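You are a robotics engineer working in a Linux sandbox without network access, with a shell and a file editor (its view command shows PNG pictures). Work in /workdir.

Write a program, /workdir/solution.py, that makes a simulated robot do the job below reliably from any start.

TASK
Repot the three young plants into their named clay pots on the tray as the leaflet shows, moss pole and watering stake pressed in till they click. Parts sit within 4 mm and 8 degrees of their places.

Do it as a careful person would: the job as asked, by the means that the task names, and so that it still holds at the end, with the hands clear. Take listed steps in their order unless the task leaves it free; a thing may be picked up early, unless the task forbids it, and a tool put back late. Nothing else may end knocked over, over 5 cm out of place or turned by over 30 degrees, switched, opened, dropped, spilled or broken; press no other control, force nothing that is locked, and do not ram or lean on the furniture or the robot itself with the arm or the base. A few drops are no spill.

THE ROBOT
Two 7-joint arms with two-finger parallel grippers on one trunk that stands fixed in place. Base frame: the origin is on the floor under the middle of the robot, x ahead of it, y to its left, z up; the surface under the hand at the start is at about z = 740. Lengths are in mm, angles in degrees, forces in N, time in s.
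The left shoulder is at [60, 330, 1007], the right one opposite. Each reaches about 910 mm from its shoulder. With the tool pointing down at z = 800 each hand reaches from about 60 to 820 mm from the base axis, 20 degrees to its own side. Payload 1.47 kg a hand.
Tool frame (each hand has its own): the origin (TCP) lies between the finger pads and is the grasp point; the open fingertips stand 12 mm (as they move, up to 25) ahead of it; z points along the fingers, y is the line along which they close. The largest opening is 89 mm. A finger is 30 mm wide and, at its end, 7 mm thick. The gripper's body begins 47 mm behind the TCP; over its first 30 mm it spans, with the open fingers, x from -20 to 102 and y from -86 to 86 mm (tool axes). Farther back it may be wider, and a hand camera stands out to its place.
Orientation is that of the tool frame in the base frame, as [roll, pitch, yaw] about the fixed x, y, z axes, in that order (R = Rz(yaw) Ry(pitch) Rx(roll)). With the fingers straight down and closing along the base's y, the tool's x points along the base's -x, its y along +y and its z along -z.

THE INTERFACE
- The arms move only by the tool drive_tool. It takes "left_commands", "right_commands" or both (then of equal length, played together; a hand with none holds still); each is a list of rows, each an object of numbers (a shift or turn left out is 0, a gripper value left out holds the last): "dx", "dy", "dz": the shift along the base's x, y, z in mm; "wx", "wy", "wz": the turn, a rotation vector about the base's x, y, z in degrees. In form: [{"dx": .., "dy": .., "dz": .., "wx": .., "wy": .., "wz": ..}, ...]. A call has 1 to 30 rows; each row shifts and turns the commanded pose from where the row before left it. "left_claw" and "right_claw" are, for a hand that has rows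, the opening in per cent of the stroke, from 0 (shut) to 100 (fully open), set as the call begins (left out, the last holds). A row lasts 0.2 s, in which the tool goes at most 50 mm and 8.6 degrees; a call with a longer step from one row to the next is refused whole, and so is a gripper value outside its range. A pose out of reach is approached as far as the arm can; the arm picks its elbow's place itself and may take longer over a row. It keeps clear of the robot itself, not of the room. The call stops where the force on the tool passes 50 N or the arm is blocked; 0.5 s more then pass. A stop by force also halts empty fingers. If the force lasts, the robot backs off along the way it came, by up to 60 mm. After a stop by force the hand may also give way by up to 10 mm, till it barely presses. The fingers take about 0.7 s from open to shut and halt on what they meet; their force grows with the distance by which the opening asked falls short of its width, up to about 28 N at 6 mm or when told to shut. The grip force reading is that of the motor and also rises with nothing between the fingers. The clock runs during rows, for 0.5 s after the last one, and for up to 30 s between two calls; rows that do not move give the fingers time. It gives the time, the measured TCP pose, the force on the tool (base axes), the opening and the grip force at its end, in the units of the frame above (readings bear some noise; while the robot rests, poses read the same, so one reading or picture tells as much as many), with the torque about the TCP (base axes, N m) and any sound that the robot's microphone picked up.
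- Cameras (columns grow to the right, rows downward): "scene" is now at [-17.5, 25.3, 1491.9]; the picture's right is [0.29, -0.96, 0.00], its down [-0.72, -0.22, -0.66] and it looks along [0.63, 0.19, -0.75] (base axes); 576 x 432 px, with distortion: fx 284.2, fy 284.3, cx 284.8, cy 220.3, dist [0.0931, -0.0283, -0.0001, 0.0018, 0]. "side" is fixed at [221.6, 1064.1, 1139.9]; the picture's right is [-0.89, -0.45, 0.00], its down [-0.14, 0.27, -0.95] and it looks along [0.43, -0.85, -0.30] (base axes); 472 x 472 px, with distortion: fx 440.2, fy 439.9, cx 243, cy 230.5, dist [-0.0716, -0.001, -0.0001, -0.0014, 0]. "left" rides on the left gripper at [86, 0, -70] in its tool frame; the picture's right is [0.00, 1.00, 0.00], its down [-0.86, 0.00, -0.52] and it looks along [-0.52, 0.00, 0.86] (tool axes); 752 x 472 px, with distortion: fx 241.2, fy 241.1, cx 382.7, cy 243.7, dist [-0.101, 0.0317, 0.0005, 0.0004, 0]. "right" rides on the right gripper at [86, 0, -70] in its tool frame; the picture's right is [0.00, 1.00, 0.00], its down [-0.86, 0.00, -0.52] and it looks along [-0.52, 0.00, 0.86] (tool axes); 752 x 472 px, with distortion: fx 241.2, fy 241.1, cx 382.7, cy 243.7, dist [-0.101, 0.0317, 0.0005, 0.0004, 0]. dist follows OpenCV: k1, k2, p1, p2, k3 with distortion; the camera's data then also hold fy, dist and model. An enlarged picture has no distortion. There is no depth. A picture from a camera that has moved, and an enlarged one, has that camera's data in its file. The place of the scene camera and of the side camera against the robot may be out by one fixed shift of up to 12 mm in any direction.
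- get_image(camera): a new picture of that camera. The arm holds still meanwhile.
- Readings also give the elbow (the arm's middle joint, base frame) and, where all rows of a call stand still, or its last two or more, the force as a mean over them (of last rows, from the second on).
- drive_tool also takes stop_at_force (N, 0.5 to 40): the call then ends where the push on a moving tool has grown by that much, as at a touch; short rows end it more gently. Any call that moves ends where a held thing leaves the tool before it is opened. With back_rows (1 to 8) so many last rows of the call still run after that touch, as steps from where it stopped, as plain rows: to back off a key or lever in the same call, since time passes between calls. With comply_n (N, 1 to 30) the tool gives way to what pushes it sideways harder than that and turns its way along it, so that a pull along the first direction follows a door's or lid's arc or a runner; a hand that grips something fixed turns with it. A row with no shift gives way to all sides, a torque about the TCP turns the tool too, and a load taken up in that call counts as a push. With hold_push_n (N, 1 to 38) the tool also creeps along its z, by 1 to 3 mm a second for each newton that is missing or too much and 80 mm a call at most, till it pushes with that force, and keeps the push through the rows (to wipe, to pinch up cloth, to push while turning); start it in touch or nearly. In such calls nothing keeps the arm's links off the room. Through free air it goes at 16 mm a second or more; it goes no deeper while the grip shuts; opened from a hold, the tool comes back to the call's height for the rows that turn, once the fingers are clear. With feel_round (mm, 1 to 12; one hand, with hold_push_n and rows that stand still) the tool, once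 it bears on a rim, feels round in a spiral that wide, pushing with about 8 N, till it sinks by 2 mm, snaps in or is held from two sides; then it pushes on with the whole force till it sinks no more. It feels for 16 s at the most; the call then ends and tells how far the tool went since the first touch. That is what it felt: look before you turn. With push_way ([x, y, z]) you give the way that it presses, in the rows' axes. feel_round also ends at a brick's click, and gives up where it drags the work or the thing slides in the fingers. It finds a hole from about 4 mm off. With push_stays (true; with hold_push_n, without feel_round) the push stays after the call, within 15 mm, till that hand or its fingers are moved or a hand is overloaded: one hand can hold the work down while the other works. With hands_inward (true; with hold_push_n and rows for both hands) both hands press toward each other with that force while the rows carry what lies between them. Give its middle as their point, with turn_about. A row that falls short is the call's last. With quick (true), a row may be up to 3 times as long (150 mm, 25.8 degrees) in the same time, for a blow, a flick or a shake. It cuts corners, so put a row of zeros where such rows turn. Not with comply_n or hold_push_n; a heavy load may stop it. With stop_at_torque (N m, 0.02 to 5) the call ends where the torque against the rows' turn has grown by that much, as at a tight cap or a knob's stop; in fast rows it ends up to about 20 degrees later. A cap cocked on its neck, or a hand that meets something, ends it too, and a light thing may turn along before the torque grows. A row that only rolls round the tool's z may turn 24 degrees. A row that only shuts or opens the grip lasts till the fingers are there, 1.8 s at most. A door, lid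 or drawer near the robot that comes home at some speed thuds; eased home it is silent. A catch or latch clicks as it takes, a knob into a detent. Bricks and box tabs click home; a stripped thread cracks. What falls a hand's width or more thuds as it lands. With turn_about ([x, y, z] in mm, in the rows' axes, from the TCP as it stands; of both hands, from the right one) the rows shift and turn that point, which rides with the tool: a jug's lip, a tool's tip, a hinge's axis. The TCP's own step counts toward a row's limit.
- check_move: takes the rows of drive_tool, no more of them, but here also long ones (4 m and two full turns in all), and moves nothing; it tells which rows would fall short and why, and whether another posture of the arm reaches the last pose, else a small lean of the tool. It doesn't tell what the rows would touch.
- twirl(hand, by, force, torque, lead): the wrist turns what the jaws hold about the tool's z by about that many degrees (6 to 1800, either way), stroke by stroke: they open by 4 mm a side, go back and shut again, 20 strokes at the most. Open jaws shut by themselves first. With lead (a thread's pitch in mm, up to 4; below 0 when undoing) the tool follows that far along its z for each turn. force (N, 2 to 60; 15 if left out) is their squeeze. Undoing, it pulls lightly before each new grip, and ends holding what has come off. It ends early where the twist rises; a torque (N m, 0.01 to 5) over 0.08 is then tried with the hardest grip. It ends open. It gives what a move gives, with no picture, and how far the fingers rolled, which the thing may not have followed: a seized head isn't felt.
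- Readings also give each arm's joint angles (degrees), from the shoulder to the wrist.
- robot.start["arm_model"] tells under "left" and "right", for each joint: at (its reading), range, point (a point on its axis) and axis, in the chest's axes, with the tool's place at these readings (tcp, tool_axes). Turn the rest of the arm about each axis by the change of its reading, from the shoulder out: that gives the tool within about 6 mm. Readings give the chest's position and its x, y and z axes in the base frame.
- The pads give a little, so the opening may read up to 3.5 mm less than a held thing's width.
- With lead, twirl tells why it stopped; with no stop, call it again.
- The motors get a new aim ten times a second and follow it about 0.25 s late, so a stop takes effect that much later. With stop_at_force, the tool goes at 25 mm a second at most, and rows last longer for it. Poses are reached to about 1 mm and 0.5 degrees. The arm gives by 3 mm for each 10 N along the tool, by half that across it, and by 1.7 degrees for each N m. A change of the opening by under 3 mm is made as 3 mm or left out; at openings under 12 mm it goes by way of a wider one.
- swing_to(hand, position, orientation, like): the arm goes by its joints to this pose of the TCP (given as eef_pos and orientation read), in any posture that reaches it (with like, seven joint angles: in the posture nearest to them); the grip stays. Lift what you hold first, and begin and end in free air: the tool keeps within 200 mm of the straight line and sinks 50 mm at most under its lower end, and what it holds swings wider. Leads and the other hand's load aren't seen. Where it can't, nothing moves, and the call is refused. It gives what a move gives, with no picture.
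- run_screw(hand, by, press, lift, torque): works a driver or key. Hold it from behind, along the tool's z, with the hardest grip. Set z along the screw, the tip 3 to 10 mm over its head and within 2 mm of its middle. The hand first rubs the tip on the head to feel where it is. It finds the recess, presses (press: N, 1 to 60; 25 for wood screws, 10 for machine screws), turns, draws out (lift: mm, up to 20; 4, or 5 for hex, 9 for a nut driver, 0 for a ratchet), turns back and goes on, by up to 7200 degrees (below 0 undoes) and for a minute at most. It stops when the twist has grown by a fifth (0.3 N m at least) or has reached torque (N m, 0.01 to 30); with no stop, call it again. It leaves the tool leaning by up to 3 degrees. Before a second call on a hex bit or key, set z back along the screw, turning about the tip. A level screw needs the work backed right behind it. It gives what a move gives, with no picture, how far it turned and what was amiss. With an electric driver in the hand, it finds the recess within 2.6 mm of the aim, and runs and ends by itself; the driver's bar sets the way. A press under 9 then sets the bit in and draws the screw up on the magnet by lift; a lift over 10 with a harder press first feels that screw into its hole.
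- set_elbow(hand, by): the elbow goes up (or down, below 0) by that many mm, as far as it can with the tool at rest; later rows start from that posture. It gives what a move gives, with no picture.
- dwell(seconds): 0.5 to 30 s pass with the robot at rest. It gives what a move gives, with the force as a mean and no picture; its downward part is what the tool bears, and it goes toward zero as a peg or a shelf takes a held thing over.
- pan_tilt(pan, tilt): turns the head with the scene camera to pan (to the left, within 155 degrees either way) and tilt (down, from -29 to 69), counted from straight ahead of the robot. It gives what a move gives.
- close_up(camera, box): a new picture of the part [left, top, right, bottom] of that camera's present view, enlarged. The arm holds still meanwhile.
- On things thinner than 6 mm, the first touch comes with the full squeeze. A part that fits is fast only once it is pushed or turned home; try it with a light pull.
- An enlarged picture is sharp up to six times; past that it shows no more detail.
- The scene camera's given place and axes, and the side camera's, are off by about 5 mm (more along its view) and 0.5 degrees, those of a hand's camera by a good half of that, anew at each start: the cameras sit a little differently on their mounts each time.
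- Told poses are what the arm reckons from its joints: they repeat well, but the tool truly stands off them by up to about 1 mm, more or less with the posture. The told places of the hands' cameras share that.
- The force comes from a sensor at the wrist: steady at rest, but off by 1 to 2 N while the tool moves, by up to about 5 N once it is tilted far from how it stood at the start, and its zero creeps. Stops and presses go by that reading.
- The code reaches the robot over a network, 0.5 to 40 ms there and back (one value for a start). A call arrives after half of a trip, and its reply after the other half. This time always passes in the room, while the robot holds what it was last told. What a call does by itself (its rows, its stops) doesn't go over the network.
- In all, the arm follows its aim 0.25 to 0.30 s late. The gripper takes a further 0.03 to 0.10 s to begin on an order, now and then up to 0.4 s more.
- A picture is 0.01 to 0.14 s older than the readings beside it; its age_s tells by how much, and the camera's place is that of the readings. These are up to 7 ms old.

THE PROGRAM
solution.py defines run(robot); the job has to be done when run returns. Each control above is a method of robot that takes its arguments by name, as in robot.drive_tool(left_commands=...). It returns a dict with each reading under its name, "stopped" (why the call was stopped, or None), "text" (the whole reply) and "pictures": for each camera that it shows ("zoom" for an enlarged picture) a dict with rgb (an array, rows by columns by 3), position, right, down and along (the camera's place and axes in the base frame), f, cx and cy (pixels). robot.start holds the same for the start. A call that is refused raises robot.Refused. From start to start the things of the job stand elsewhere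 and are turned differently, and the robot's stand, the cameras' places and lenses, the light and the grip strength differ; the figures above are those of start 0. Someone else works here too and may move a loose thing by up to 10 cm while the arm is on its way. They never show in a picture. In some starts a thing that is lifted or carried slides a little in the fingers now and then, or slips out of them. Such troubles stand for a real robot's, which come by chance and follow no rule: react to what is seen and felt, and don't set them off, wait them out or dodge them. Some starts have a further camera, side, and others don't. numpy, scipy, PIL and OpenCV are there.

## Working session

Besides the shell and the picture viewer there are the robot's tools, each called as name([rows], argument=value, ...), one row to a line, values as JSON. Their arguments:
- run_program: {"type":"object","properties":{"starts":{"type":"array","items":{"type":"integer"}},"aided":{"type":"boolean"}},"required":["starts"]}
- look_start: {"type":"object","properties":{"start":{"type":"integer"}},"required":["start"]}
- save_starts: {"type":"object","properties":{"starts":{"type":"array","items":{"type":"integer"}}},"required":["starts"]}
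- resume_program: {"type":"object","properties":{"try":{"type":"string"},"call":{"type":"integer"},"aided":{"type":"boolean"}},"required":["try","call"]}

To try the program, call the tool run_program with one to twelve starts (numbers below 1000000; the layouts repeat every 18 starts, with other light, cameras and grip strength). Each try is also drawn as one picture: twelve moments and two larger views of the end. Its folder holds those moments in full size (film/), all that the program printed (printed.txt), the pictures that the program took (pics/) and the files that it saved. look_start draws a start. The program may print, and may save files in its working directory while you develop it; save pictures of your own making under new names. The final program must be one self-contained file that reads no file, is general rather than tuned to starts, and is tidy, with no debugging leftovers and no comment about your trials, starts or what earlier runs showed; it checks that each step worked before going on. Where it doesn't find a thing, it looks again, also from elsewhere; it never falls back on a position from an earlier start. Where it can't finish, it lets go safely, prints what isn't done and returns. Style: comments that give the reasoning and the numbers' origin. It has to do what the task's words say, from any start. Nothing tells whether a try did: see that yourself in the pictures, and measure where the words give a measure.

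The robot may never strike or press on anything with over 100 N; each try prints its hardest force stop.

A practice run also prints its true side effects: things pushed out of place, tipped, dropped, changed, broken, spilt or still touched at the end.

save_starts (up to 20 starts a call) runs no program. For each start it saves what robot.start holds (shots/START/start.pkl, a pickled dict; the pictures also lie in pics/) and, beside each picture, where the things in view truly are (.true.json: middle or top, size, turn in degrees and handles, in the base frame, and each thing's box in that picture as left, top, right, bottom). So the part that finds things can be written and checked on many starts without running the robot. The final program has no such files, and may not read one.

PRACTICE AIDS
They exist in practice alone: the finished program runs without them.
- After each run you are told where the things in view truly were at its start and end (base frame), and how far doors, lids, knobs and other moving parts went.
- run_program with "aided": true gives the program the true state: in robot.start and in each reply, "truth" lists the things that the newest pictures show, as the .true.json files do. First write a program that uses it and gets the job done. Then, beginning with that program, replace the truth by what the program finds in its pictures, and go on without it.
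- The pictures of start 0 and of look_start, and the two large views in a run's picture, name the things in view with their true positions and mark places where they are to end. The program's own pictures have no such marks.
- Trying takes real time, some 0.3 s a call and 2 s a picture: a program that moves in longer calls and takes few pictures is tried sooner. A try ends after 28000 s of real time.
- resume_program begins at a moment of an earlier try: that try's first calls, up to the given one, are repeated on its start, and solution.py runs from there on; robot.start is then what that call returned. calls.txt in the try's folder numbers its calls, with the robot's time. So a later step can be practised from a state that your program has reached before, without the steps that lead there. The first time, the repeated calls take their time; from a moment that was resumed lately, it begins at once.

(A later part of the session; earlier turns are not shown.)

```bash
cd /workdir && ls && cat build.sh && wc -l src/*.py && cut -c1-220 runs/040_start46/log.txt | head -60
```

```text
__pycache__
a.png
a10.png
a11.png
a9.png
b.png
ba.py
build.sh
c.png
cal.pkl
calfit.py
carve.py
carved.pkl
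cl.py
collect_tail.py
d.png
data.py
dev.py
dist.py
e1.py
e10.py
e11.py
e12.py
e13.py
e14.py
e15.py
e2.py
e3.py
e4.py
e5.py
e6.py
e7.py
e8.py
e9.py
ed.py
exp_tail.py
fake.py
fault_tail.py
grip.py
hist.py
kin0.py
lay.py
lib0.py
lie_028_start1.pkl
lie_028_start28.pkl
lie_029_start30.pkl
lie_029_start32.pkl
lie_tail.py
log_tail.py
m0.png
m1.png
m2.png
mont.py
moves.py
o1
o10.txt
o10a.txt
o10a_old.txt
o10b.txt
o10b_old.txt
o11.txt
o2
o9.txt
old_routes.py
pics
prof.py
rect.py
rectv.py
runs
sh.py
shots
showc.py
solution.py
src
src_old1
src_old2
src_old3
src_old4
src_old5
src_old6
src_old7
start0
summ.py
survey_tail.py
t1.py
t10.py
t11.py
t12.py
t13.py
t14.py
t15.py
t16.py
t17.py
t18.py
t19.py
t2.py
t20.py
t21.py
t22.py
t23.py
t24.py
t25.py
t26.py
t27.py
t28.py
t29.py
t3.py
t30.py
t31.py
t32.py
t33.py
t34.py
t35.py
t36.py
t37.py
t38.py
t39.py
t4.py
t40.py
t41.py
t42.py
t43.py
t44.py
t45.py
t46.py
t47.py
t48.py
t49.py
t5.py
t50.py
t51.py
t52.py
t53.py
t54.py
t55.py
t56.py
t57.py
t58.py
t59.py
t6.py
t60.py
t61.py
t62.py
t63.py
t64.py
t65.py
t7.py
t8.py
t9.py
t_kin.py
tile.py
tri.py
tri2.py
truth_tail.py
twist_tail.py
#!/bin/bash
cd /workdir; cat $(ls src/[0-9]*.py | grep -v '0\.py$') "$@" > solution.py; python3 -m py_compile solution.py; wc -l solution.py
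   102 src/10_geometry.py
   189 src/20_arm.py
    39 src/30_motion0.py
    56 src/40_camera.py
   147 src/45_fit.py
   354 src/50_things.py
   191 src/60_routes.py
   115 src/65_hands.py
   274 src/70_plans.py
    26 src/72_mount.py
   144 src/74_finding.py
   105 src/76_survey.py
   131 src/78_eyes.py
   391 src/80_job.py
  2264 total
=== survey c0 t0
!!! TROUBLE not to be found: drain disc for the slate pot c29 t60
=== survey c29 t60
!!! TROUBLE not to be found: drain disc for the slate pot c57 t146
=== survey c57 t146
!!! TROUBLE not to be found: drain disc for the slate pot c85 t236
END c87 t271 cpu 143
```

```bash
cd /workdir && cat src/74_finding.py src/76_survey.py
```

```text
# ---------------------------------------------------------------- finding the parts in pictures

Fix = namedtuple("Fix", "T match count")
FAR_ABOVE = 2000 * UP


def screens_of(things, but):
    """The things as balls so large that no ray slips through between them."""
    return np.vstack([Thing.screens] + [placed(thing.T, thing.balls * (1, 1, 1, 3))[0] for thing in things
                                        if thing is not but and thing.T is not None])


def sights_of(views, thing, T, others=(), held=False):
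    """For each view, that part of the thing's outline at T which nothing hides."""
    screens = np.vstack([placed(T, thing.screens)[0], screens_of(others, thing)])
    outlines = [thing.outline(apply(inverse(T), view.eye)) for view in views]
    return [(view, outline[view.shows(apply(T, outline[:, :3]), screens) & (held | (outline[:, 2] >= thing.sunk))])
            for view, outline in zip(views, outlines)]


def trial_turns(thing, T, turn, step):
    """Yaws so close that no point of the thing moves by more than one and a half steps between them."""
    pitch = np.degrees(1.5 * step / np.abs(thing.cloud @ T[:2, :3].T).max())
    return [0.0] if thing.round else np.linspace(-turn, turn, 2 * int(turn / pitch) + 3)


def locate(views, thing, T, others, span=12.0, turn=8.0):
    """The thing within span (mm) of T, at the same height and turned about the vertical by turn (degrees) at most.
    The count tells how many edge points are in sight."""
    step = max(span / 12, 1.0)
    for stage in ("search", "fit"):
        sights = sights_of(views, thing, T, others)
        count = sum(len(outline) for _, outline in sights)
        if count < 20:
            return Fix(T, 0.0, count)
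        if stage == "search":
            T = search(sights, T, span, step, trial_turns(thing, T, turn, step))[0]
    rolls = 4 * is_fallen(T)
    return Fix(*fit_outline(sights, T, (4, 4, rolls / 4, rolls, rolls, 4 * (not thing.round)), (2.0 * step, 2.0, 1.5)), count)


def hunt(views, thing, others, around, span, turn=0.0, count=3, known=()):
    """All the places within span of around where the thing matches, the best first. Those in known are always tried."""
    outline, starts = thing.outline(FAR_ABOVE), [T for T in known if T is not None]
    for group in [views] + [[view] for view in views] * thing.round:
        starts += search([(view, outline) for view in group], around, span, 2.5, trial_turns(thing, around, turn, 3.5), count)
    fixes = [locate(views, thing, T, others, 6.0, 5.0) for T in apart(starts, lambda T: T, 6.0)]
    return apart(sorted((fix for fix in fixes if fix.match > thing.sure), key=merit, reverse=True), lambda fix: fix.T, 40.0)


def hunt_fallen(views, plant, others, around, span):
    """The places where the plant matches lying on its side. Its root ball is sought first, which looks the same
    however it has rolled."""
    def ball_of(outline):
        return outline[outline[:, 2] < 72]

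    def fitted(T, part, spread):
        sights = [(view, part(outline)) for view, outline in sights_of(views, plant, T, others)]
        return Fix(*fit_outline(sights, T, spread, (12, 6, 3), apply(T, 35 * UP)), sum(len(outline) for _, outline in sights))

    around = around @ Plant.FALLEN
    outline = ball_of(plant.outline(FAR_ABOVE @ around[:3, :3]))
    starts = search([(view, outline) for view in views], around, span, 5.0, range(0, 360, 15), 40)
    balls = [fitted(T, ball_of, (8, 8, 0, 0, 0, 15)) for T in starts]
    fixes = [fitted(ball.T @ upright(0, 0, 0, roll), np.array, (4, 4, 1, 6, 6, 6))
             for ball in sorted(balls, key=merit)[-3:] for roll in range(0, 360, 15)]
    return [locate(views, plant, fix.T, others, 4.0, 2.0) for fix in sorted(fixes, key=merit)[-2:]]


def merit(fix):
    """A match counts for less where little of the thing is in sight."""
    return fix.match * fix.count / (fix.count + 15)


def apart(entries, pose_of, distance):
    kept = []
    for entry in entries:
        if all(norm((pose_of(entry) - pose_of(other))[:2, 3]) > distance for other in kept):
            kept.append(entry)
    return kept


def warmth(views, T):
    """Red over blue on the far inner wall of a pot at T: most for terracotta, least for slate."""
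    wall, tones = circle_edge(47, 91, WARM), []
    for view in views:
        points = apply(T, wall[~facing(apply(inverse(T), view.eye), wall, -0.1), :3])
        tones += list(view.colours(view.pixels(points[view.shows(points)])) @ WARM)
    return np.median(tones) if tones else 0.0


def slots(views, T):
    """A disc's twelve dark slots as a wave round its top: the yaw nearest to that of T, and the depth in the clearest view."""
    points = np.vstack([ring(radius, Disc.THICK, 120) for radius in (16, 18, 20, 22)])
    wave, sums = np.exp(12j * np.arctan2(points[:, 1], points[:, 0])), [0j]
    for view in views:
        seen = view.shows(apply(T, points))
        if seen.sum() > 100:
            light = view.colours(view.pixels(apply(T, points[seen]))) @ LIGHT
            sums.append(np.mean((np.median(light) - light).clip(-0.3, 0.5) * wave[seen]))
    return yaw_of(T) + np.degrees(np.angle(sum(sums))) / 12, np.abs(sums).max()


def is_disc(views, fix):
    return fix.match > 0.6 and slots(views, fix.T)[1] > 0.02


def label_yaw(view, pot, others):
    """A pot's yaw (0 to 180) from the print on its collar: there the colour changes sharply from degree to degree."""
    aside = np.arange(-74.0, 75)
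    angles = bearing(view.eye - pot.at) + aside
    points = pot.at + np.array([[54.4 * heading(angle) + z * UP for angle in angles] for z in (89, 90.5, 92, 93.5)])
    colours = view.colours(view.pixels(points))
    # Toward the pot's sides the letters crowd together and blur: less change is asked for there, and it counts for less.
    frontal = np.cos(np.radians(aside)) ** 2
    change = np.linalg.norm(np.gradient(colours, axis=1), axis=-1).mean(0) / (0.04 + 0.12 * frontal)
    seen = frontal * view.shows(points[1], screens_of(others, pot))
    printed = np.minimum(ndimage.grey_closing(change, 5), 1) * seen
    # With the letters closed over, the paper is a band that is bluer than any of the pots; it ends 41 degrees from its middle.
    paper = ndimage.grey_closing(colours[..., 2], (1, 9)).mean(0)
    rise = np.clip(ndimage.correlate1d(paper, [-1, -1, 0, 1, 1]) / 0.6, -1, 1) * ndimage.minimum_filter1d(seen, 5)
    yaws = np.arange(180.0)
    off_middle = wrap(angles - yaws[:, None] - 90, 180)
    ends = -np.sign(off_middle) * (np.abs(np.abs(off_middle) - 41) < 1.5)
    score = (np.abs(off_middle) < pot.lettering) @ (printed - 0.45 * seen) + 3 * ends @ rise
    return yaws[ndimage.gaussian_filter1d(score, 1.5, mode="wrap").argmax()]


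def track(view, thing, hold):
    """The held thing's pose in the tool's frame, in which the view is given too. It may have slid along the pads
    or swivelled between them. A cane's lean shows only at its lower end."""
    sights, fixes = sights_of([view], thing, hold, held=True), []
    swivel = 0.2 if thing.round and np.sum(sights[0][1][:, 2] < 45) < 10 else thing.swivel
    slides = [(0, 0, 0), (0, 0, 6), (0, 0, -6), (6, 0, 0), (-6, 0, 0), *np.outer((-12, -19, -26), hold[:3, 2])]
    turns = [*3 * np.eye(3), *-3 * np.eye(3), *[(0, turn, 0) for turn in (-6, -4.5, -1.5, 1.5, 4.5, 6)]] if swivel > 1 else []
    for change in [(*slide, 0, 0, 0) for slide in slides] + [(0, 0, 0, *turn) for turn in turns]:
        T = nudged(hold, np.array(change, float), np.zeros(3))
        T, _ = fit_outline(sights, T, (5, 1, 5, swivel, swivel, swivel), (5.0, 3.0, 1.5), np.zeros(3))
        fixes.append(Fix(T, match(sights, T), len(sights[0][1])))
    best = max(fixes, key=lambda fix: fix.match - 0.004 * norm(fix.T[:3, 3] - hold[:3, 3]))
    sights = sights_of([view], thing, best.T, held=True)
    return Fix(*fit_outline(sights, best.T, (2, 0.5, 2, *[swivel / 2] * 3), (2.0, 1.2), np.zeros(3)), best.count)


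class Survey:
    """Finds every part afresh in pictures from overhead. What stands as it did keeps its pose, which was taken from closer."""

    MIDDLE, SPAN = upright(610, 150, BENCH), (310, 570)

    def __init__(self, bench, views):
        self.bench, self.views = bench, views
        self.old, self.seen = {thing: thing.T for thing in bench.things}, {}
        self.riders = [thing for thing in bench.things if thing.T is not None and bench.tray.T is not None
                       and thing is not bench.tray and Tray.bears(bench.tray.T, thing.at)]

    def others(self, thing):
        """Parts of the same kind are left out: at their old places they would hide the very thing that is sought."""
        return [other for other in self.bench.things if type(other) is not type(thing)]

    def near(self, thing, T, guess):
        """Within what fits from overhead are off by: 6.5 mm, 10 among the leaves on the tray, and 12 degrees for a plant,
        2 for the long parts."""
        period, angle = (360, 12) if isinstance(thing, Plant) else (180, 180 if thing.round else 2)
        distance = 10 if thing in self.riders else 6.5
        return (guess is not None and norm((T - guess)[:3, 3]) < distance
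                and abs(wrap(norm(turn_between(T, guess)), period)) < angle)

    def take(self, thing, T, *guesses):
        self.seen[thing] = T
        thing.T = None if T is None else next((guess for guess in (self.old[thing], *guesses) if self.near(thing, T, guess)), T)

    def find_one(self, thing, around, span, turn, count=3):
        fixes = hunt(self.views, thing, self.others(thing), around, span, turn, count, [self.old[thing]])
        self.take(thing, fixes[0].T if fixes else None)

    def grounded(self, T):
        return upright(*T[:2, 3], BENCH + Tray.FLOOR * Tray.bears(self.bench.tray.T, T[:3, 3]), yaw_of(T))

    def name_pots(self):
        """A pot that stands where one stood is that one; the rest go by their colours."""
        pots = self.bench.pots
        places = sorted((self.grounded(pot.T) for pot in pots), key=lambda T: -warmth(self.views, T))
        order = max(permutations(places), key=lambda order: sum(self.near(pot, T, self.old[pot]) for pot, T in zip(pots, order)))
        for pot, T in zip(pots, order):
            self.take(pot, T)

    def find_among(self, things, holders):
        """Each thing is tried where it was, at its home and in the holders; the best matches are served first.
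        A plant that is in none of these may have been turned there, or stand or lie anywhere on the bench."""
        places = {thing: [T for T in (self.old[thing], self.bench.home(thing)[1], *holders) if T is not None] for thing in things}
        found = {}
        for turn in (12, 180):
            trials = []
            for thing in things:
                if thing not in found:
                    others = self.others(thing)
                    fixes = [locate(self.views, thing, T, others, 10, turn)
                             for T in places[thing] if turn < 180 or not is_fallen(T)]
                    if turn == 180 and isinstance(thing, Plant):
                        fixes += hunt(self.views, thing, others, self.MIDDLE, self.SPAN, turn)
                        fixes += hunt_fallen(self.views, thing, others, self.MIDDLE, self.SPAN)
                    trials += [(thing, fix) for fix in fixes if fix.match > thing.sure]
            for thing, fix in sorted(trials, key=lambda trial: -merit(trial[1])):
                if thing not in found and all(norm((fix.T - T)[:2, 3]) > 30 for T in found.values()):
                    found[thing] = fix.T
        for thing in things:
            self.take(thing, found.get(thing), *places[thing])

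    def find_discs(self):
        """A disc that was seen in its pot from close by is taken to be there still. The others are shared out from
        left to right."""
        discs, loose = self.bench.discs, []
        others = self.others(discs[0])
        for disc in discs:
            fix, old = locate(self.views, disc, self.bench.home(disc)[1], others, 5), self.old[disc]
            if is_disc(self.views, fix) or old is not None and old[2, 3] > BENCH + 7:
                self.take(disc, self.bench.home(disc)[1])
            else:
                loose.append(disc)
        fixes = hunt(self.views, discs[0], others, self.MIDDLE, self.SPAN, 0, 6, [disc.T for disc in loose]) if loose else []
        poses = [self.grounded(upright(*fix.T[:3, 3], slots(self.views, fix.T)[0])) for fix in fixes
                 if is_disc(self.views, fix) and all(norm((fix.T - pot.T)[:2, 3]) > 40 for pot in self.bench.pots)][:len(loose)]
        for disc, T in zip(loose, sorted(poses, key=lambda T: -T[1, 3]) + [None] * 3):
            self.take(disc, T)

    def missing(self):
        """Does the search, and gives the parts that it didn't find. Later stages need the earlier ones."""
        bench, pots = self.bench, self.bench.pots
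        fixes = hunt(self.views, pots[0], self.others(pots[0]), self.MIDDLE, self.SPAN, 0, 5, [pot.T for pot in pots])
        for pot, T in zip(pots, [fix.T for fix in fixes] + [None] * 3):
            pot.T = T
        self.find_one(bench.pack, upright(650, -100, BENCH), (250, 330), 90)
        self.find_one(bench.block, self.MIDDLE, self.SPAN, 90, 6)
        self.find_one(bench.tray, upright(700, 150, BENCH, -90), (200, 350), 35)
        self.find_one(bench.leaflet, upright(840, 300, BENCH, -90), (80, 250), 20)
        missing = [thing for thing in (*pots, bench.pack, bench.block, bench.tray, bench.leaflet) if thing.T is None]
        if missing:
            return missing
        for thing in self.riders:
            self.old[thing] = bench.tray.T @ inverse(self.old[bench.tray]) @ self.old[thing]
        self.old[bench.tray] = bench.tray.T
        self.name_pots()
        self.find_among(bench.plants, [bench.pack.cup(k) @ upright(0, 0, 0, turn) for k in (-1, 0, 1) for turn in (0, 180)])
        if all(plant.T is not None for plant in bench.plants):
            self.find_among(bench.canes, [bench.block.hole(k) for k in (-1, 1)])
        self.find_discs()
        return [thing for thing in bench.things if thing.T is None]
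```

```bash
cd /workdir && cat src/78_eyes.py src/80_job.py
```

```text
class Eyes:
    """Takes the pictures, and keeps the model of the bench true to them."""

    # Where the hands look down from, as (hand, x, y); the second round only where something is missing.
    POSTS = (((0, 500, 450), (0, 500, 130), (1, 540, -150)), ((0, 450, 620), (0, 640, 290), (1, 640, 20), (1, 480, -330)))

    def __init__(self, job):
        self.job, self.robot, self.bench = job, job.robot, job.bench
        self.mounts = {hand: true_mount(job.state["pictures"][hand.name]) for hand in job.hands}
        self.faint, self.unread = set(), set()

    @staticmethod
    def picture(reply):
        return next(iter(reply["pictures"].values()))

    def look(self, hand, load=None):
        """A new picture, with its camera placed in the base frame and in the tool's."""
        picture = self.picture(self.robot.get_image(camera=hand.name))
        mount, balls = self.mounts[hand], hand_balls(round(hand.opening))
        others = placed(inverse(hand.tool), screens_of(self.bench.things, load))[0]
        return View(picture, hand.tool @ mount, placed(hand.tool, balls)[0]), View(picture, mount, np.vstack([balls, others]))

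    def survey(self):
        survey = Survey(self.bench, [])
        for posts in self.POSTS:
            for k, x, y in posts:
                hand = self.job.hands[k]
                # Leaning by 24 degrees, the hand has its camera look nearly straight down.
                self.job.lead(hand, hand.kinematics.postures(pose((x, y, 1150), tool_axes(0, 24, 180)))[0])
                hand.set_claw(Hand.STROKE)
                survey.views.append(self.look(hand)[0])
            missing = survey.missing()
            if not missing:
                break
        moved = {thing for thing in self.bench.things if thing.T is not survey.old[thing]}
        self.faint -= moved
        self.unread |= moved & set(self.bench.pots)
        if missing:
            raise Trouble("not to be found: " + ", ".join(thing.name for thing in missing))
        # In their pots the plants stand apart, and their yaws show best from overhead. A cane goes round with its plant.
        for plant in self.bench.plants:
            if self.bench.is_home(plant, angle=180):
                cane, plant.T = self.bench.cane_in(plant), upright(*plant.at, yaw_of(survey.seen[plant]))
                if cane:
                    cane.T = self.bench.home(cane)[1]

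    def read_labels(self):
        """The head sees the collars from the side. Its place is known less well, so each pot is sought anew in its picture."""
        pots = [pot for pot in self.bench.pots if pot in self.unread]
        if not pots:
            return
        self.job.park_both()
        self.job.state = self.robot.pan_tilt(pan=12, tilt=48)
        whole = View(self.picture(self.robot.get_image(camera="scene")))
        size = np.array(whole.tone.shape[1::-1])
        for pot in pots:
            middle = pot.at + Pot.HEIGHT / 2 * UP
            half = size * max(75 / whole.scale(middle) / size[1], 1 / 12)
            centre = np.clip(whole.pixels(middle), half, size - half)
            box = [int(edge) for edge in (*centre - half, *centre + half)]
            view = View(self.picture(self.robot.close_up(camera="scene", box=box)))
            fix = locate([view], pot, pot.T, self.bench.things, 42)
            if fix.match > 0.4:
                view.place = shifted(view.place, pot.at - fix.T[:3, 3])
                pot.T = upright(*pot.at, label_yaw(view, pot, self.bench.things))
                self.unread.remove(pot)

    def check(self, view, thing, span, enough):
        """Looks for a standing part round its last place, and corrects that: fully where enough edge points are in sight.
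        Gives their number if the part is there, minus that if it is gone, and 0 if the picture doesn't tell."""
        fix = locate([view], thing, thing.T, self.bench.things, span, 3 if thing is self.bench.tray else 10)
        if fix.count < 25 or fix.match < thing.sure:
            return -fix.count * (fix.count >= 25 and fix.match < 0.7 * thing.sure)
        if isinstance(thing, Cane) and fix.count < 100 and norm((view.eye - thing.at)[:2]) > 80:
            # Seen from the side with its foot hidden, its distance is a guess.
            return fix.count
        yaw, depth = slots([view], fix.T) if isinstance(thing, Disc) else (0, 0)
        seen = upright(*fix.T[:3, 3], yaw) if depth > 0.02 else fix.T
        thing.T = Leg(thing.T, seen, True).at([min((fix.count - 20) / (enough - 20), 1)])[0]
        return fix.count

    def first_alarm(self, thing):
        """An alarm is raised once. If the survey then finds the part where it was, it is merely hard to see from close by."""
        first = thing not in self.faint
        self.faint.add(thing)
        return first

    def miss(self, thing):
        if self.first_alarm(thing):
            raise Trouble(f"the {thing.name} is not where it was")

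    def find(self, hand, thing, span):
        if self.check(self.look(hand)[0], thing, span, 30) < 0:
            self.miss(thing)

    def seek(self, hand, move):
        """A part that has slipped is looked for under the hand, so that the hand's way out can lead round it."""
        thing, view = move.thing, self.look(hand)[0]
        below = upright(*thing.at[:2], BENCH, yaw_of(thing.T))
        places = ((below, 70), (move.source, 15), (shifted(move.target, -thing.drop * move.final * UP), 15))
        fix = max((locate([view], thing, T, self.bench.things, span, 40) for T, span in places), key=merit)
        # The floor of an empty pot has the outline of a disc, but not its slots.
        seen = is_disc([view], fix) if isinstance(thing, Disc) else fix.match > thing.sure
        thing.T = fix.T if seen else below

    def has_slid(self, hand, thing):
        """Whether a part that was just lifted sits so badly that it had better be taken anew."""
        fix = track(self.look(hand, thing)[1], thing, hand.hold)
        if fix.count < 25 or fix.match > thing.sure and norm((fix.T - hand.hold)[:3, 3]) < 13:
            return False
        return self.first_alarm(thing)

    def watch(self, hand, holder):
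        """Looks how the load sits in the fingers, and where its holder is. The load may hide most of that; then the tray
        vouches for it."""
        view, inner = self.look(hand, hand.load)
        fix = track(inner, hand.load, hand.hold)
        if isinstance(hand.load, Plant) and fix.count >= 25 and fix.match < 0.7 * hand.load.sure:
            hand.report_slide()
        slid = norm((fix.T - hand.hold)[:3, 3]) > hand.load.noise or norm(turn_between(fix.T, hand.hold)) > 3
        if slid and fix.match > hand.load.sure and fix.count >= 25:
            hand.hold, hand.load.T = fix.T, hand.tool @ fix.T
        if holder is not None:
            evidence = self.check(view, holder, 12, 60)
            if -80 < evidence <= 0 and holder is not self.bench.tray:
                support = self.check(view, self.bench.tray, 12, 60)
                evidence = support if support > 0 else evidence + support
            if evidence < -35:
                self.miss(holder)


# ---------------------------------------------------------------- the job

class Job:
    ROUNDS = 20

    def __init__(self, robot):
        self.robot, self.state = robot, robot.start
        self.hands = [Hand(self, "left", 1), Hand(self, "right", -1)]
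        self.bench = Bench()
        # The move under way, the canes that were heard to click, and an entry for each time a plant was turned.
        self.move, self.fast, self.turned = None, set(), []

    # ------------------------------------------------------------ the arms in free air

    def routers(self, hand):
        space = self.bench.space(without=[hand.load])
        return [Router(hand.kinematics, space, hand.balls(), ease) for ease in (0.0, 0.4, 1.0)]

    def rise(self, hand):
        legs = next((legs for router in self.routers(hand) for legs, _ in router.climbs(hand.angles, hand.tool)), None)
        if legs is None:
            # Even the slimmest margins leave no way, so it is felt for: back along the fingers, then up.
            hand.feel(hand.tool @ pose((0, 0, -30)), 8.0)
            if hand.feel(shifted(hand.tool, (Router.HIGH - hand.tool[2, 3]) * UP), 8.0) or hand.tool[2, 3] < Router.HIGH - 60:
                raise Trouble(f"no free way up for the {hand.name} hand")
        elif legs:
            hand.follow(legs)

    def swing(self, hand, angles):
        self.rise(hand)
        for goals in ([angles], [hand.kinematics.postures(hand.rest)[0], angles]):
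            if all(self.try_swings(hand, goal) for goal in goals):
                return
        raise Trouble(f"no free way to swing the {hand.name} arm")

    def try_swings(self, hand, goal):
        start = hand.angles
        if np.abs(start - goal).max() < 1:
            return True
        for stops in self.routers(hand)[0].swings(start, goal):
            try:
                for angles in stops:
                    hand.swing(angles)
                return True
            except self.robot.Refused:
                if np.abs(start - hand.angles).max() > 1:
                    break
        return False

    def park(self, hand):
        if not hand.at_rest:
            self.swing(hand, hand.kinematics.postures(hand.rest)[0])

    def park_both(self):
        for hand in self.hands:
            self.park(hand)

    def lead(self, hand, angles):
        """Swings an arm to a posture over the bench, with the other out of its way."""
        self.park(self.hands[hand is self.hands[0]])
        self.swing(hand, angles)

    # ------------------------------------------------------------ one move

    def grasp(self, move):
        hand, thing, self.move = move.hand, move.thing, move
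        top, legs, _ = move.descent
        self.lead(hand, top)
        hand.gape = move.gape
        hand.follow(legs, **hand.claw(move.gape))
        self.eyes.find(hand, thing, 15)
        move.source = thing.T
        hand.exit, grasp, _ = move.pick_poses()
        hand.settle(hand.exit, 2.0)
        if hand.feel(grasp, 5.0):
            raise Trouble(f"the fingers met something on their way to the {thing.name}")
        # Someone may have moved it while the hand came in.
        self.eyes.find(hand, thing, 6)
        move.source = thing.T
        hand.settle(move.pick_poses()[1], 1.0)
        hand.set_claw(0)
        if not move.width - 4.5 < hand.opening < move.width + 14:
            raise Trouble(f"the fingers did not close on the {thing.name}")

    def pick(self, move):
        """The first bit of the lift is felt. If the part sticks, slides far or slips out, the hand goes back the way it came."""
        self.grasp(move)
        hand, thing, (_, grasp, lifted), width = move.hand, move.thing, move.pick_poses(), move.hand.opening
        # The jaws have pushed it to their middle.
        hand.hold = shifted(inverse(hand.tool) @ thing.T, (0, -(inverse(hand.tool) @ grasp)[1, 3], 0))
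        if isinstance(thing, Pot):
            self.eyes.unread.add(thing)
        stuck = hand.feel(shifted(hand.tool, (thing.guarded + 4) * UP), 14.0)
        # In a sound grip the opening stays within about 1 mm.
        if stuck or abs(hand.opening - width) > 1.5 or self.eyes.has_slid(hand, thing):
            if hand.opening > 1:
                hand.feel(grasp, 3.0, 3.0)
            hand.set_claw(move.gape)
            hand.feel(grasp, 4.0)
            raise Trouble(f"the {thing.name} did not come along as it was taken")
        hand.load, hand.exit = thing, None
        hand.glide(lifted)

    def carry(self, move):
        hand, (above, seat, _) = move.hand, move.put_poses()
        ways = (router.carry(hand.angles, hand.tool, above, [seat])[0] for router in self.routers(hand))
        legs = next((legs for legs in ways if legs is not None), None)
        if legs is None:
            raise Trouble(f"no free way to carry the {move.thing.name}")
        for leg in legs:
            hand.follow([leg], (32.0, 7.0))

    def aim(self, move):
        """Takes a look, and gives the tool's pose that puts the load on its target. A lean that the load has taken in
        the fingers is made up for as far as there is room for the hand; the pot's cone rights the rest."""
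        hand, thing = move.hand, move.thing
        holder, place = self.bench.home(thing) if move.final else (None, None)
        self.eyes.watch(hand, holder)
        if move.final:
            move.target = self.bench.home(thing)[1] @ inverse(place) @ move.target
        plain = move.target @ move.grip
        plain = shifted(plain, (move.target - plain @ hand.hold)[:3, 3])
        seats = Leg(move.target @ inverse(hand.hold), plain).at([0, 0.5, 1])
        gaps = self.bench.space([thing]).gaps(placed(seats, hand_balls(move.width)))
        return seats[np.argmax(gaps >= min(gaps[-1] - 1, 1))]

    def lower(self, move):
        """Feels the load down into its place; True if it got there. Where it lands on an edge, it is looked at again
        and tried a little aside."""
        hand, thing = move.hand, move.thing
        above, lift = hand.tool, thing.lift_at(move.target)
        blocked = False
        if lift > thing.guarded + 25:
            seat = self.aim(move)
            hand.settle(shifted(seat, lift * UP), 3.0)
            blocked = hand.feel(shifted(seat, thing.guarded * UP), 6.0)
        for aside in () if blocked else (*np.zeros((2, 3)), *ring(4.0, 0, 6), *ring(7.5, 0, 10)):
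            seat = shifted(self.aim(move), aside)
            hand.settle(shifted(seat, thing.guarded * UP), 0.7)
            falls = move.final and thing.drop
            if not hand.feel(shifted(seat, (0 if falls else -9) * UP), 4.0, 3.0) and not falls:
                break
            if hand.tool[2, 3] < seat[2, 3] + thing.entry or move.target[2, 3] < BENCH + 1:
                return True
            hand.glide(shifted(seat, thing.guarded * UP))
        hand.feel(above, 10.0)
        return False

    @staticmethod
    def press(hand):
        """A cane clicks at 11 to 17 N, and the arm gives by about 1 mm a newton. Where the hand sinks without a click,
        the cane slides in the fingers."""
        height = hand.tool[2, 3]
        for force in (18.0, 22.0, 26.0):
            if not hand.clicked and hand.tool[2, 3] > height - 8:
                hand.feel(shifted(hand.tool, -(force + 8) * UP), force, 1.5)

    def thumb(self, hand, cane):
        """Pushes on the cane's top with the lower edge of the shut fingertips, which needs no friction."""
        axes, start = hand.tool[:3, :3], hand.tool
        edge = axes @ (13 * np.clip(-4 * axes[2, 0], -1, 1), 0, tip_reach(0))
        over = pose(cane.at + (cane.length + 12) * UP - edge, axes)
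        beside = shifted(start, max(over[2, 3] - start[2, 3], 0) * UP)
        hand.set_claw(0)
        if not (hand.feel(beside, 6.0) or hand.feel(over, 6.0)) and hand.feel(shifted(over, -20 * UP), 4.0, 3.0):
            self.press(hand)
            hand.glide(over)
        hand.feel(beside, 6.0)

    def let_go(self, move):
        """The way out is planned from the grip as it was taken, so a hand that has slid goes back there, barely open."""
        hand, thing = move.hand, move.thing
        stand = thing.T if is_fallen(thing.T) else upright(*thing.at[:2], move.target[2, 3], yaw_of(thing.T))
        hand.load, thing.T, planned = None, shifted(stand, -thing.drop * move.final * UP), stand @ move.grip
        if norm((planned - hand.tool)[:3, 3]) > 3.5 or norm(turn_between(planned, hand.tool)) > 2:
            hand.set_claw(min(hand.opening + 10, move.release))
            hand.feel(planned, 4.0)
        hand.exit = hand.tool @ pose(move.way_out)
        self.back_out(hand, move.release)

    @staticmethod
    def back_out(hand, gape):
        goal, hand.exit = hand.exit, None
        hand.set_claw(gape)
        if hand.feel(goal, 8.0):
            raise Trouble(f"the {hand.name} hand met something on its way out")

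    def put(self, move):
        hand, thing = move.hand, move.thing
        self.carry(move)
        hand.clicked, clicks = False, move.final and isinstance(thing, Cane)
        if not (self.lower(move) or self.lower(move)):
            raise Trouble(f"the {thing.name} does not go into its place")
        if clicks:
            self.press(hand)
            if hand.clicked:
                self.fast.add(thing)
        self.let_go(move)
        self.eyes.find(hand, thing, 10)
        if clicks and not hand.clicked:
            self.thumb(hand, thing)
            if not hand.clicked:
                raise Trouble(f"the {thing.name} did not click")
            self.fast.add(thing)

    # ------------------------------------------------------------ after trouble

    def put_back(self, move):
        """Where it came from, else on a free spot nearby; failing that, it is lowered gently where it is."""
        hand, thing, planner = move.hand, move.thing, Planner(self.bench, move.thing)
        move.final = False
        for target in [move.source, *planner.spots_nearby()]:
            way_out = planner.access(move.k, target, True)[1]
            if way_out is not None:
                move.target, move.way_out = target, way_out
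                try:
                    return self.put(move)
                except Trouble:
                    if hand.load is None or hand.slipped:
                        raise
        hand.feel(shifted(hand.tool, (BENCH - 5 - thing.at[2]) * UP), 4.0)
        move.target = thing.T
        return self.let_go(move)

    def set_down(self, move):
        """A plant that hangs by a stalk hangs askew. It is lowered onto a free spot till it bears, and then freed at once,
        so that it can right itself."""
        hand, thing = move.hand, move.thing
        move.grip, spots = inverse(hand.hold), Planner(self.bench, thing).spots_nearby()
        for move.target in spots if spots and norm(spots[0][:2, 3] - thing.at[:2]) > 35 else ():
            try:
                self.carry(move)
                break
            except Trouble:
                if hand.load is None:
                    raise
        hand.feel(shifted(hand.tool, (BENCH - 40 - thing.at[2]) * UP), 3.0, 3.0)
        hand.load = None
        hand.set_claw(min(move.release + 15, Hand.STROKE))
        self.state = self.robot.dwell(seconds=1.0)

    def free_hands(self):
        for hand in self.hands:
            if hand.slipped:
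                if hand.load is not None:
                    self.set_down(self.move)
                hand.slipped = False
                self.eyes.seek(hand, self.move)
            elif hand.load is not None:
                self.put_back(self.move)
            elif hand.exit is not None:
                self.back_out(hand, self.move.gape)

    # ------------------------------------------------------------ the steps

    def ready_hands(self):
        """Each hand with the small cost of calling it back from its rest."""
        return [(hand, 0.5 * hand.at_rest) for hand in self.hands]

    def plan(self, thing):
        targets = [self.bench.home(thing)[1] @ upright(0, 0, thing.drop, turn) for turn in thing.turns]
        return Planner(self.bench, thing).choose(self.ready_hands(), targets)

    def bring(self, thing):
        """Takes a part home, if need be by way of stopovers on the bench where the grip is changed."""
        if is_fallen(thing.T):
            self.stand_up(thing)
        moves = []
        for _ in range(5):
            if not (moves and Planner(self.bench, thing).renewed(moves[0])):
                moves = self.plan(thing)
            if not moves:
                raise Trouble(f"no grip found for the {thing.name}")
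            move = moves.pop(0)
            self.pick(move)
            self.put(move)
            if move.final:
                break
        if not self.bench.is_home(thing):
            raise Trouble(f"the {thing.name} does not sit in its place")

    def move_to_spot(self, planner, spots):
        for move in planner.chain(self.ready_hands(), planner.thing.T, spots, 0, np.inf, 20):
            move.final = False
            self.pick(move)
            self.put(move)

    def stand_up(self, plant):
        """Held level by its stub it may swivel under its own weight, so a grip round the root ball is preferred."""
        planner = Planner(self.bench, plant)
        planner.dislike = np.where(np.isfinite(planner.dislike), planner.dislike + 20, 0)
        self.move_to_spot(planner, planner.spots[::2])

    def set_aside(self):
        """A disc that lies so close to the tray that the pots would leave no room for the hand is moved away first."""
        bench = self.bench
        for disc in filter(self.is_open, bench.discs):
            now = [pot.T for pot in bench.pots]
            for pot in bench.pots:
                pot.T = bench.home(pot)[1]
            hemmed_in = not self.plan(disc)
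            for pot, T in zip(bench.pots, now):
                pot.T = T
            if hemmed_in:
                planner = Planner(bench, disc)
                self.move_to_spot(planner, [T for T in planner.spots if T[0, 3] < 600])

    def straighten(self, plant):
        """A cane that goes in a little off turns its plant. The plant is turned back where it stands, by that cane."""
        self.turned.append(plant)
        handle = self.bench.cane_in(plant) or plant
        turn = upright(*plant.at, -self.bench.skew(plant)) @ pose(-plant.at)
        for move in Planner(self.bench, handle).chain(self.ready_hands(), handle.T, [turn @ handle.T], 0, np.inf, 20):
            self.grasp(move)
            move.hand.feel(turn @ move.hand.tool, 8.0, 1.0)
            for thing in {plant, handle}:
                thing.T = turn @ thing.T
            move.hand.exit = move.hand.tool @ pose(move.way_out)
            self.back_out(move.hand, move.release)

    def is_open(self, thing):
        """A plant with a cane in it is not taken out again for its yaw."""
        angle = 180.0 if self.bench.cane_in(thing) else 12.0
        return not self.bench.is_home(thing, angle=angle) or isinstance(thing, Cane) and thing not in self.fast

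    def open_parts(self):
        """What is still to do, in the leaflet's order. The plants go in from the right, which leaves the hands most room."""
        bench = self.bench
        return [thing for thing in (*bench.pots, *bench.discs, *bench.plants[::-1], *bench.canes) if self.is_open(thing)]

    def place_pots(self):
        """Their labels are read before, and again in the rings, where a pot that has turned in the fingers is set right."""
        bench = self.bench
        self.eyes.read_labels()
        if any(map(self.is_open, bench.pots)):
            self.set_aside()
        for angle in (6.0, 5.0, 6.0):
            for pot, plant in zip(bench.pots, bench.plants):
                if not bench.is_home(pot, angle=angle) and (self.is_open(pot) or self.is_open(plant)):
                    self.bring(pot)
            self.eyes.read_labels()

    def do_steps(self):
        self.place_pots()
        for thing in self.open_parts():
            self.bring(thing)
            # The task allows 4 mm and 8 degrees, of which the measuring takes some.
            if isinstance(thing, Plant) and not self.bench.is_home(thing, 3.5, 5.0):
                self.bring(thing)

    def work(self):
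        """Round by round: look at all, then do what is open. Trouble ends a round; the same one thrice ends the work."""
        troubles = []
        for _ in range(self.ROUNDS):
            try:
                self.free_hands()
                self.eyes.survey()
                if self.open_parts():
                    self.do_steps()
                    continue
                # From overhead a plant's yaw is seen to within 3 degrees.
                askew = [plant for plant in self.bench.plants if abs(self.bench.skew(plant)) > 5 and self.turned.count(plant) < 2]
                if not askew:
                    return
                for plant in askew:
                    self.straighten(plant)
            except (Trouble, self.robot.Refused) as trouble:
                print(f"Looking again, as {trouble}.")
                troubles.append(str(trouble))
                if self.move is not None:
                    self.move.thing.shun(self.move.k)
                if troubles.count(str(trouble)) == 3:
                    return

    def withdraw(self):
        for step in (self.free_hands, *(partial(self.park, hand) for hand in self.hands)):
            try:
                step()
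            except (Trouble, self.robot.Refused) as trouble:
                print(f"While withdrawing: {trouble}.")


def run(robot):
    job = Job(robot)
    job.work()
    job.withdraw()
    left = job.open_parts() or [plant for plant in job.bench.plants if abs(job.bench.skew(plant)) > 8]
    print("Not in place: " + ", ".join(thing.name for thing in left) + "." if left else "All three plants are repotted.")
```

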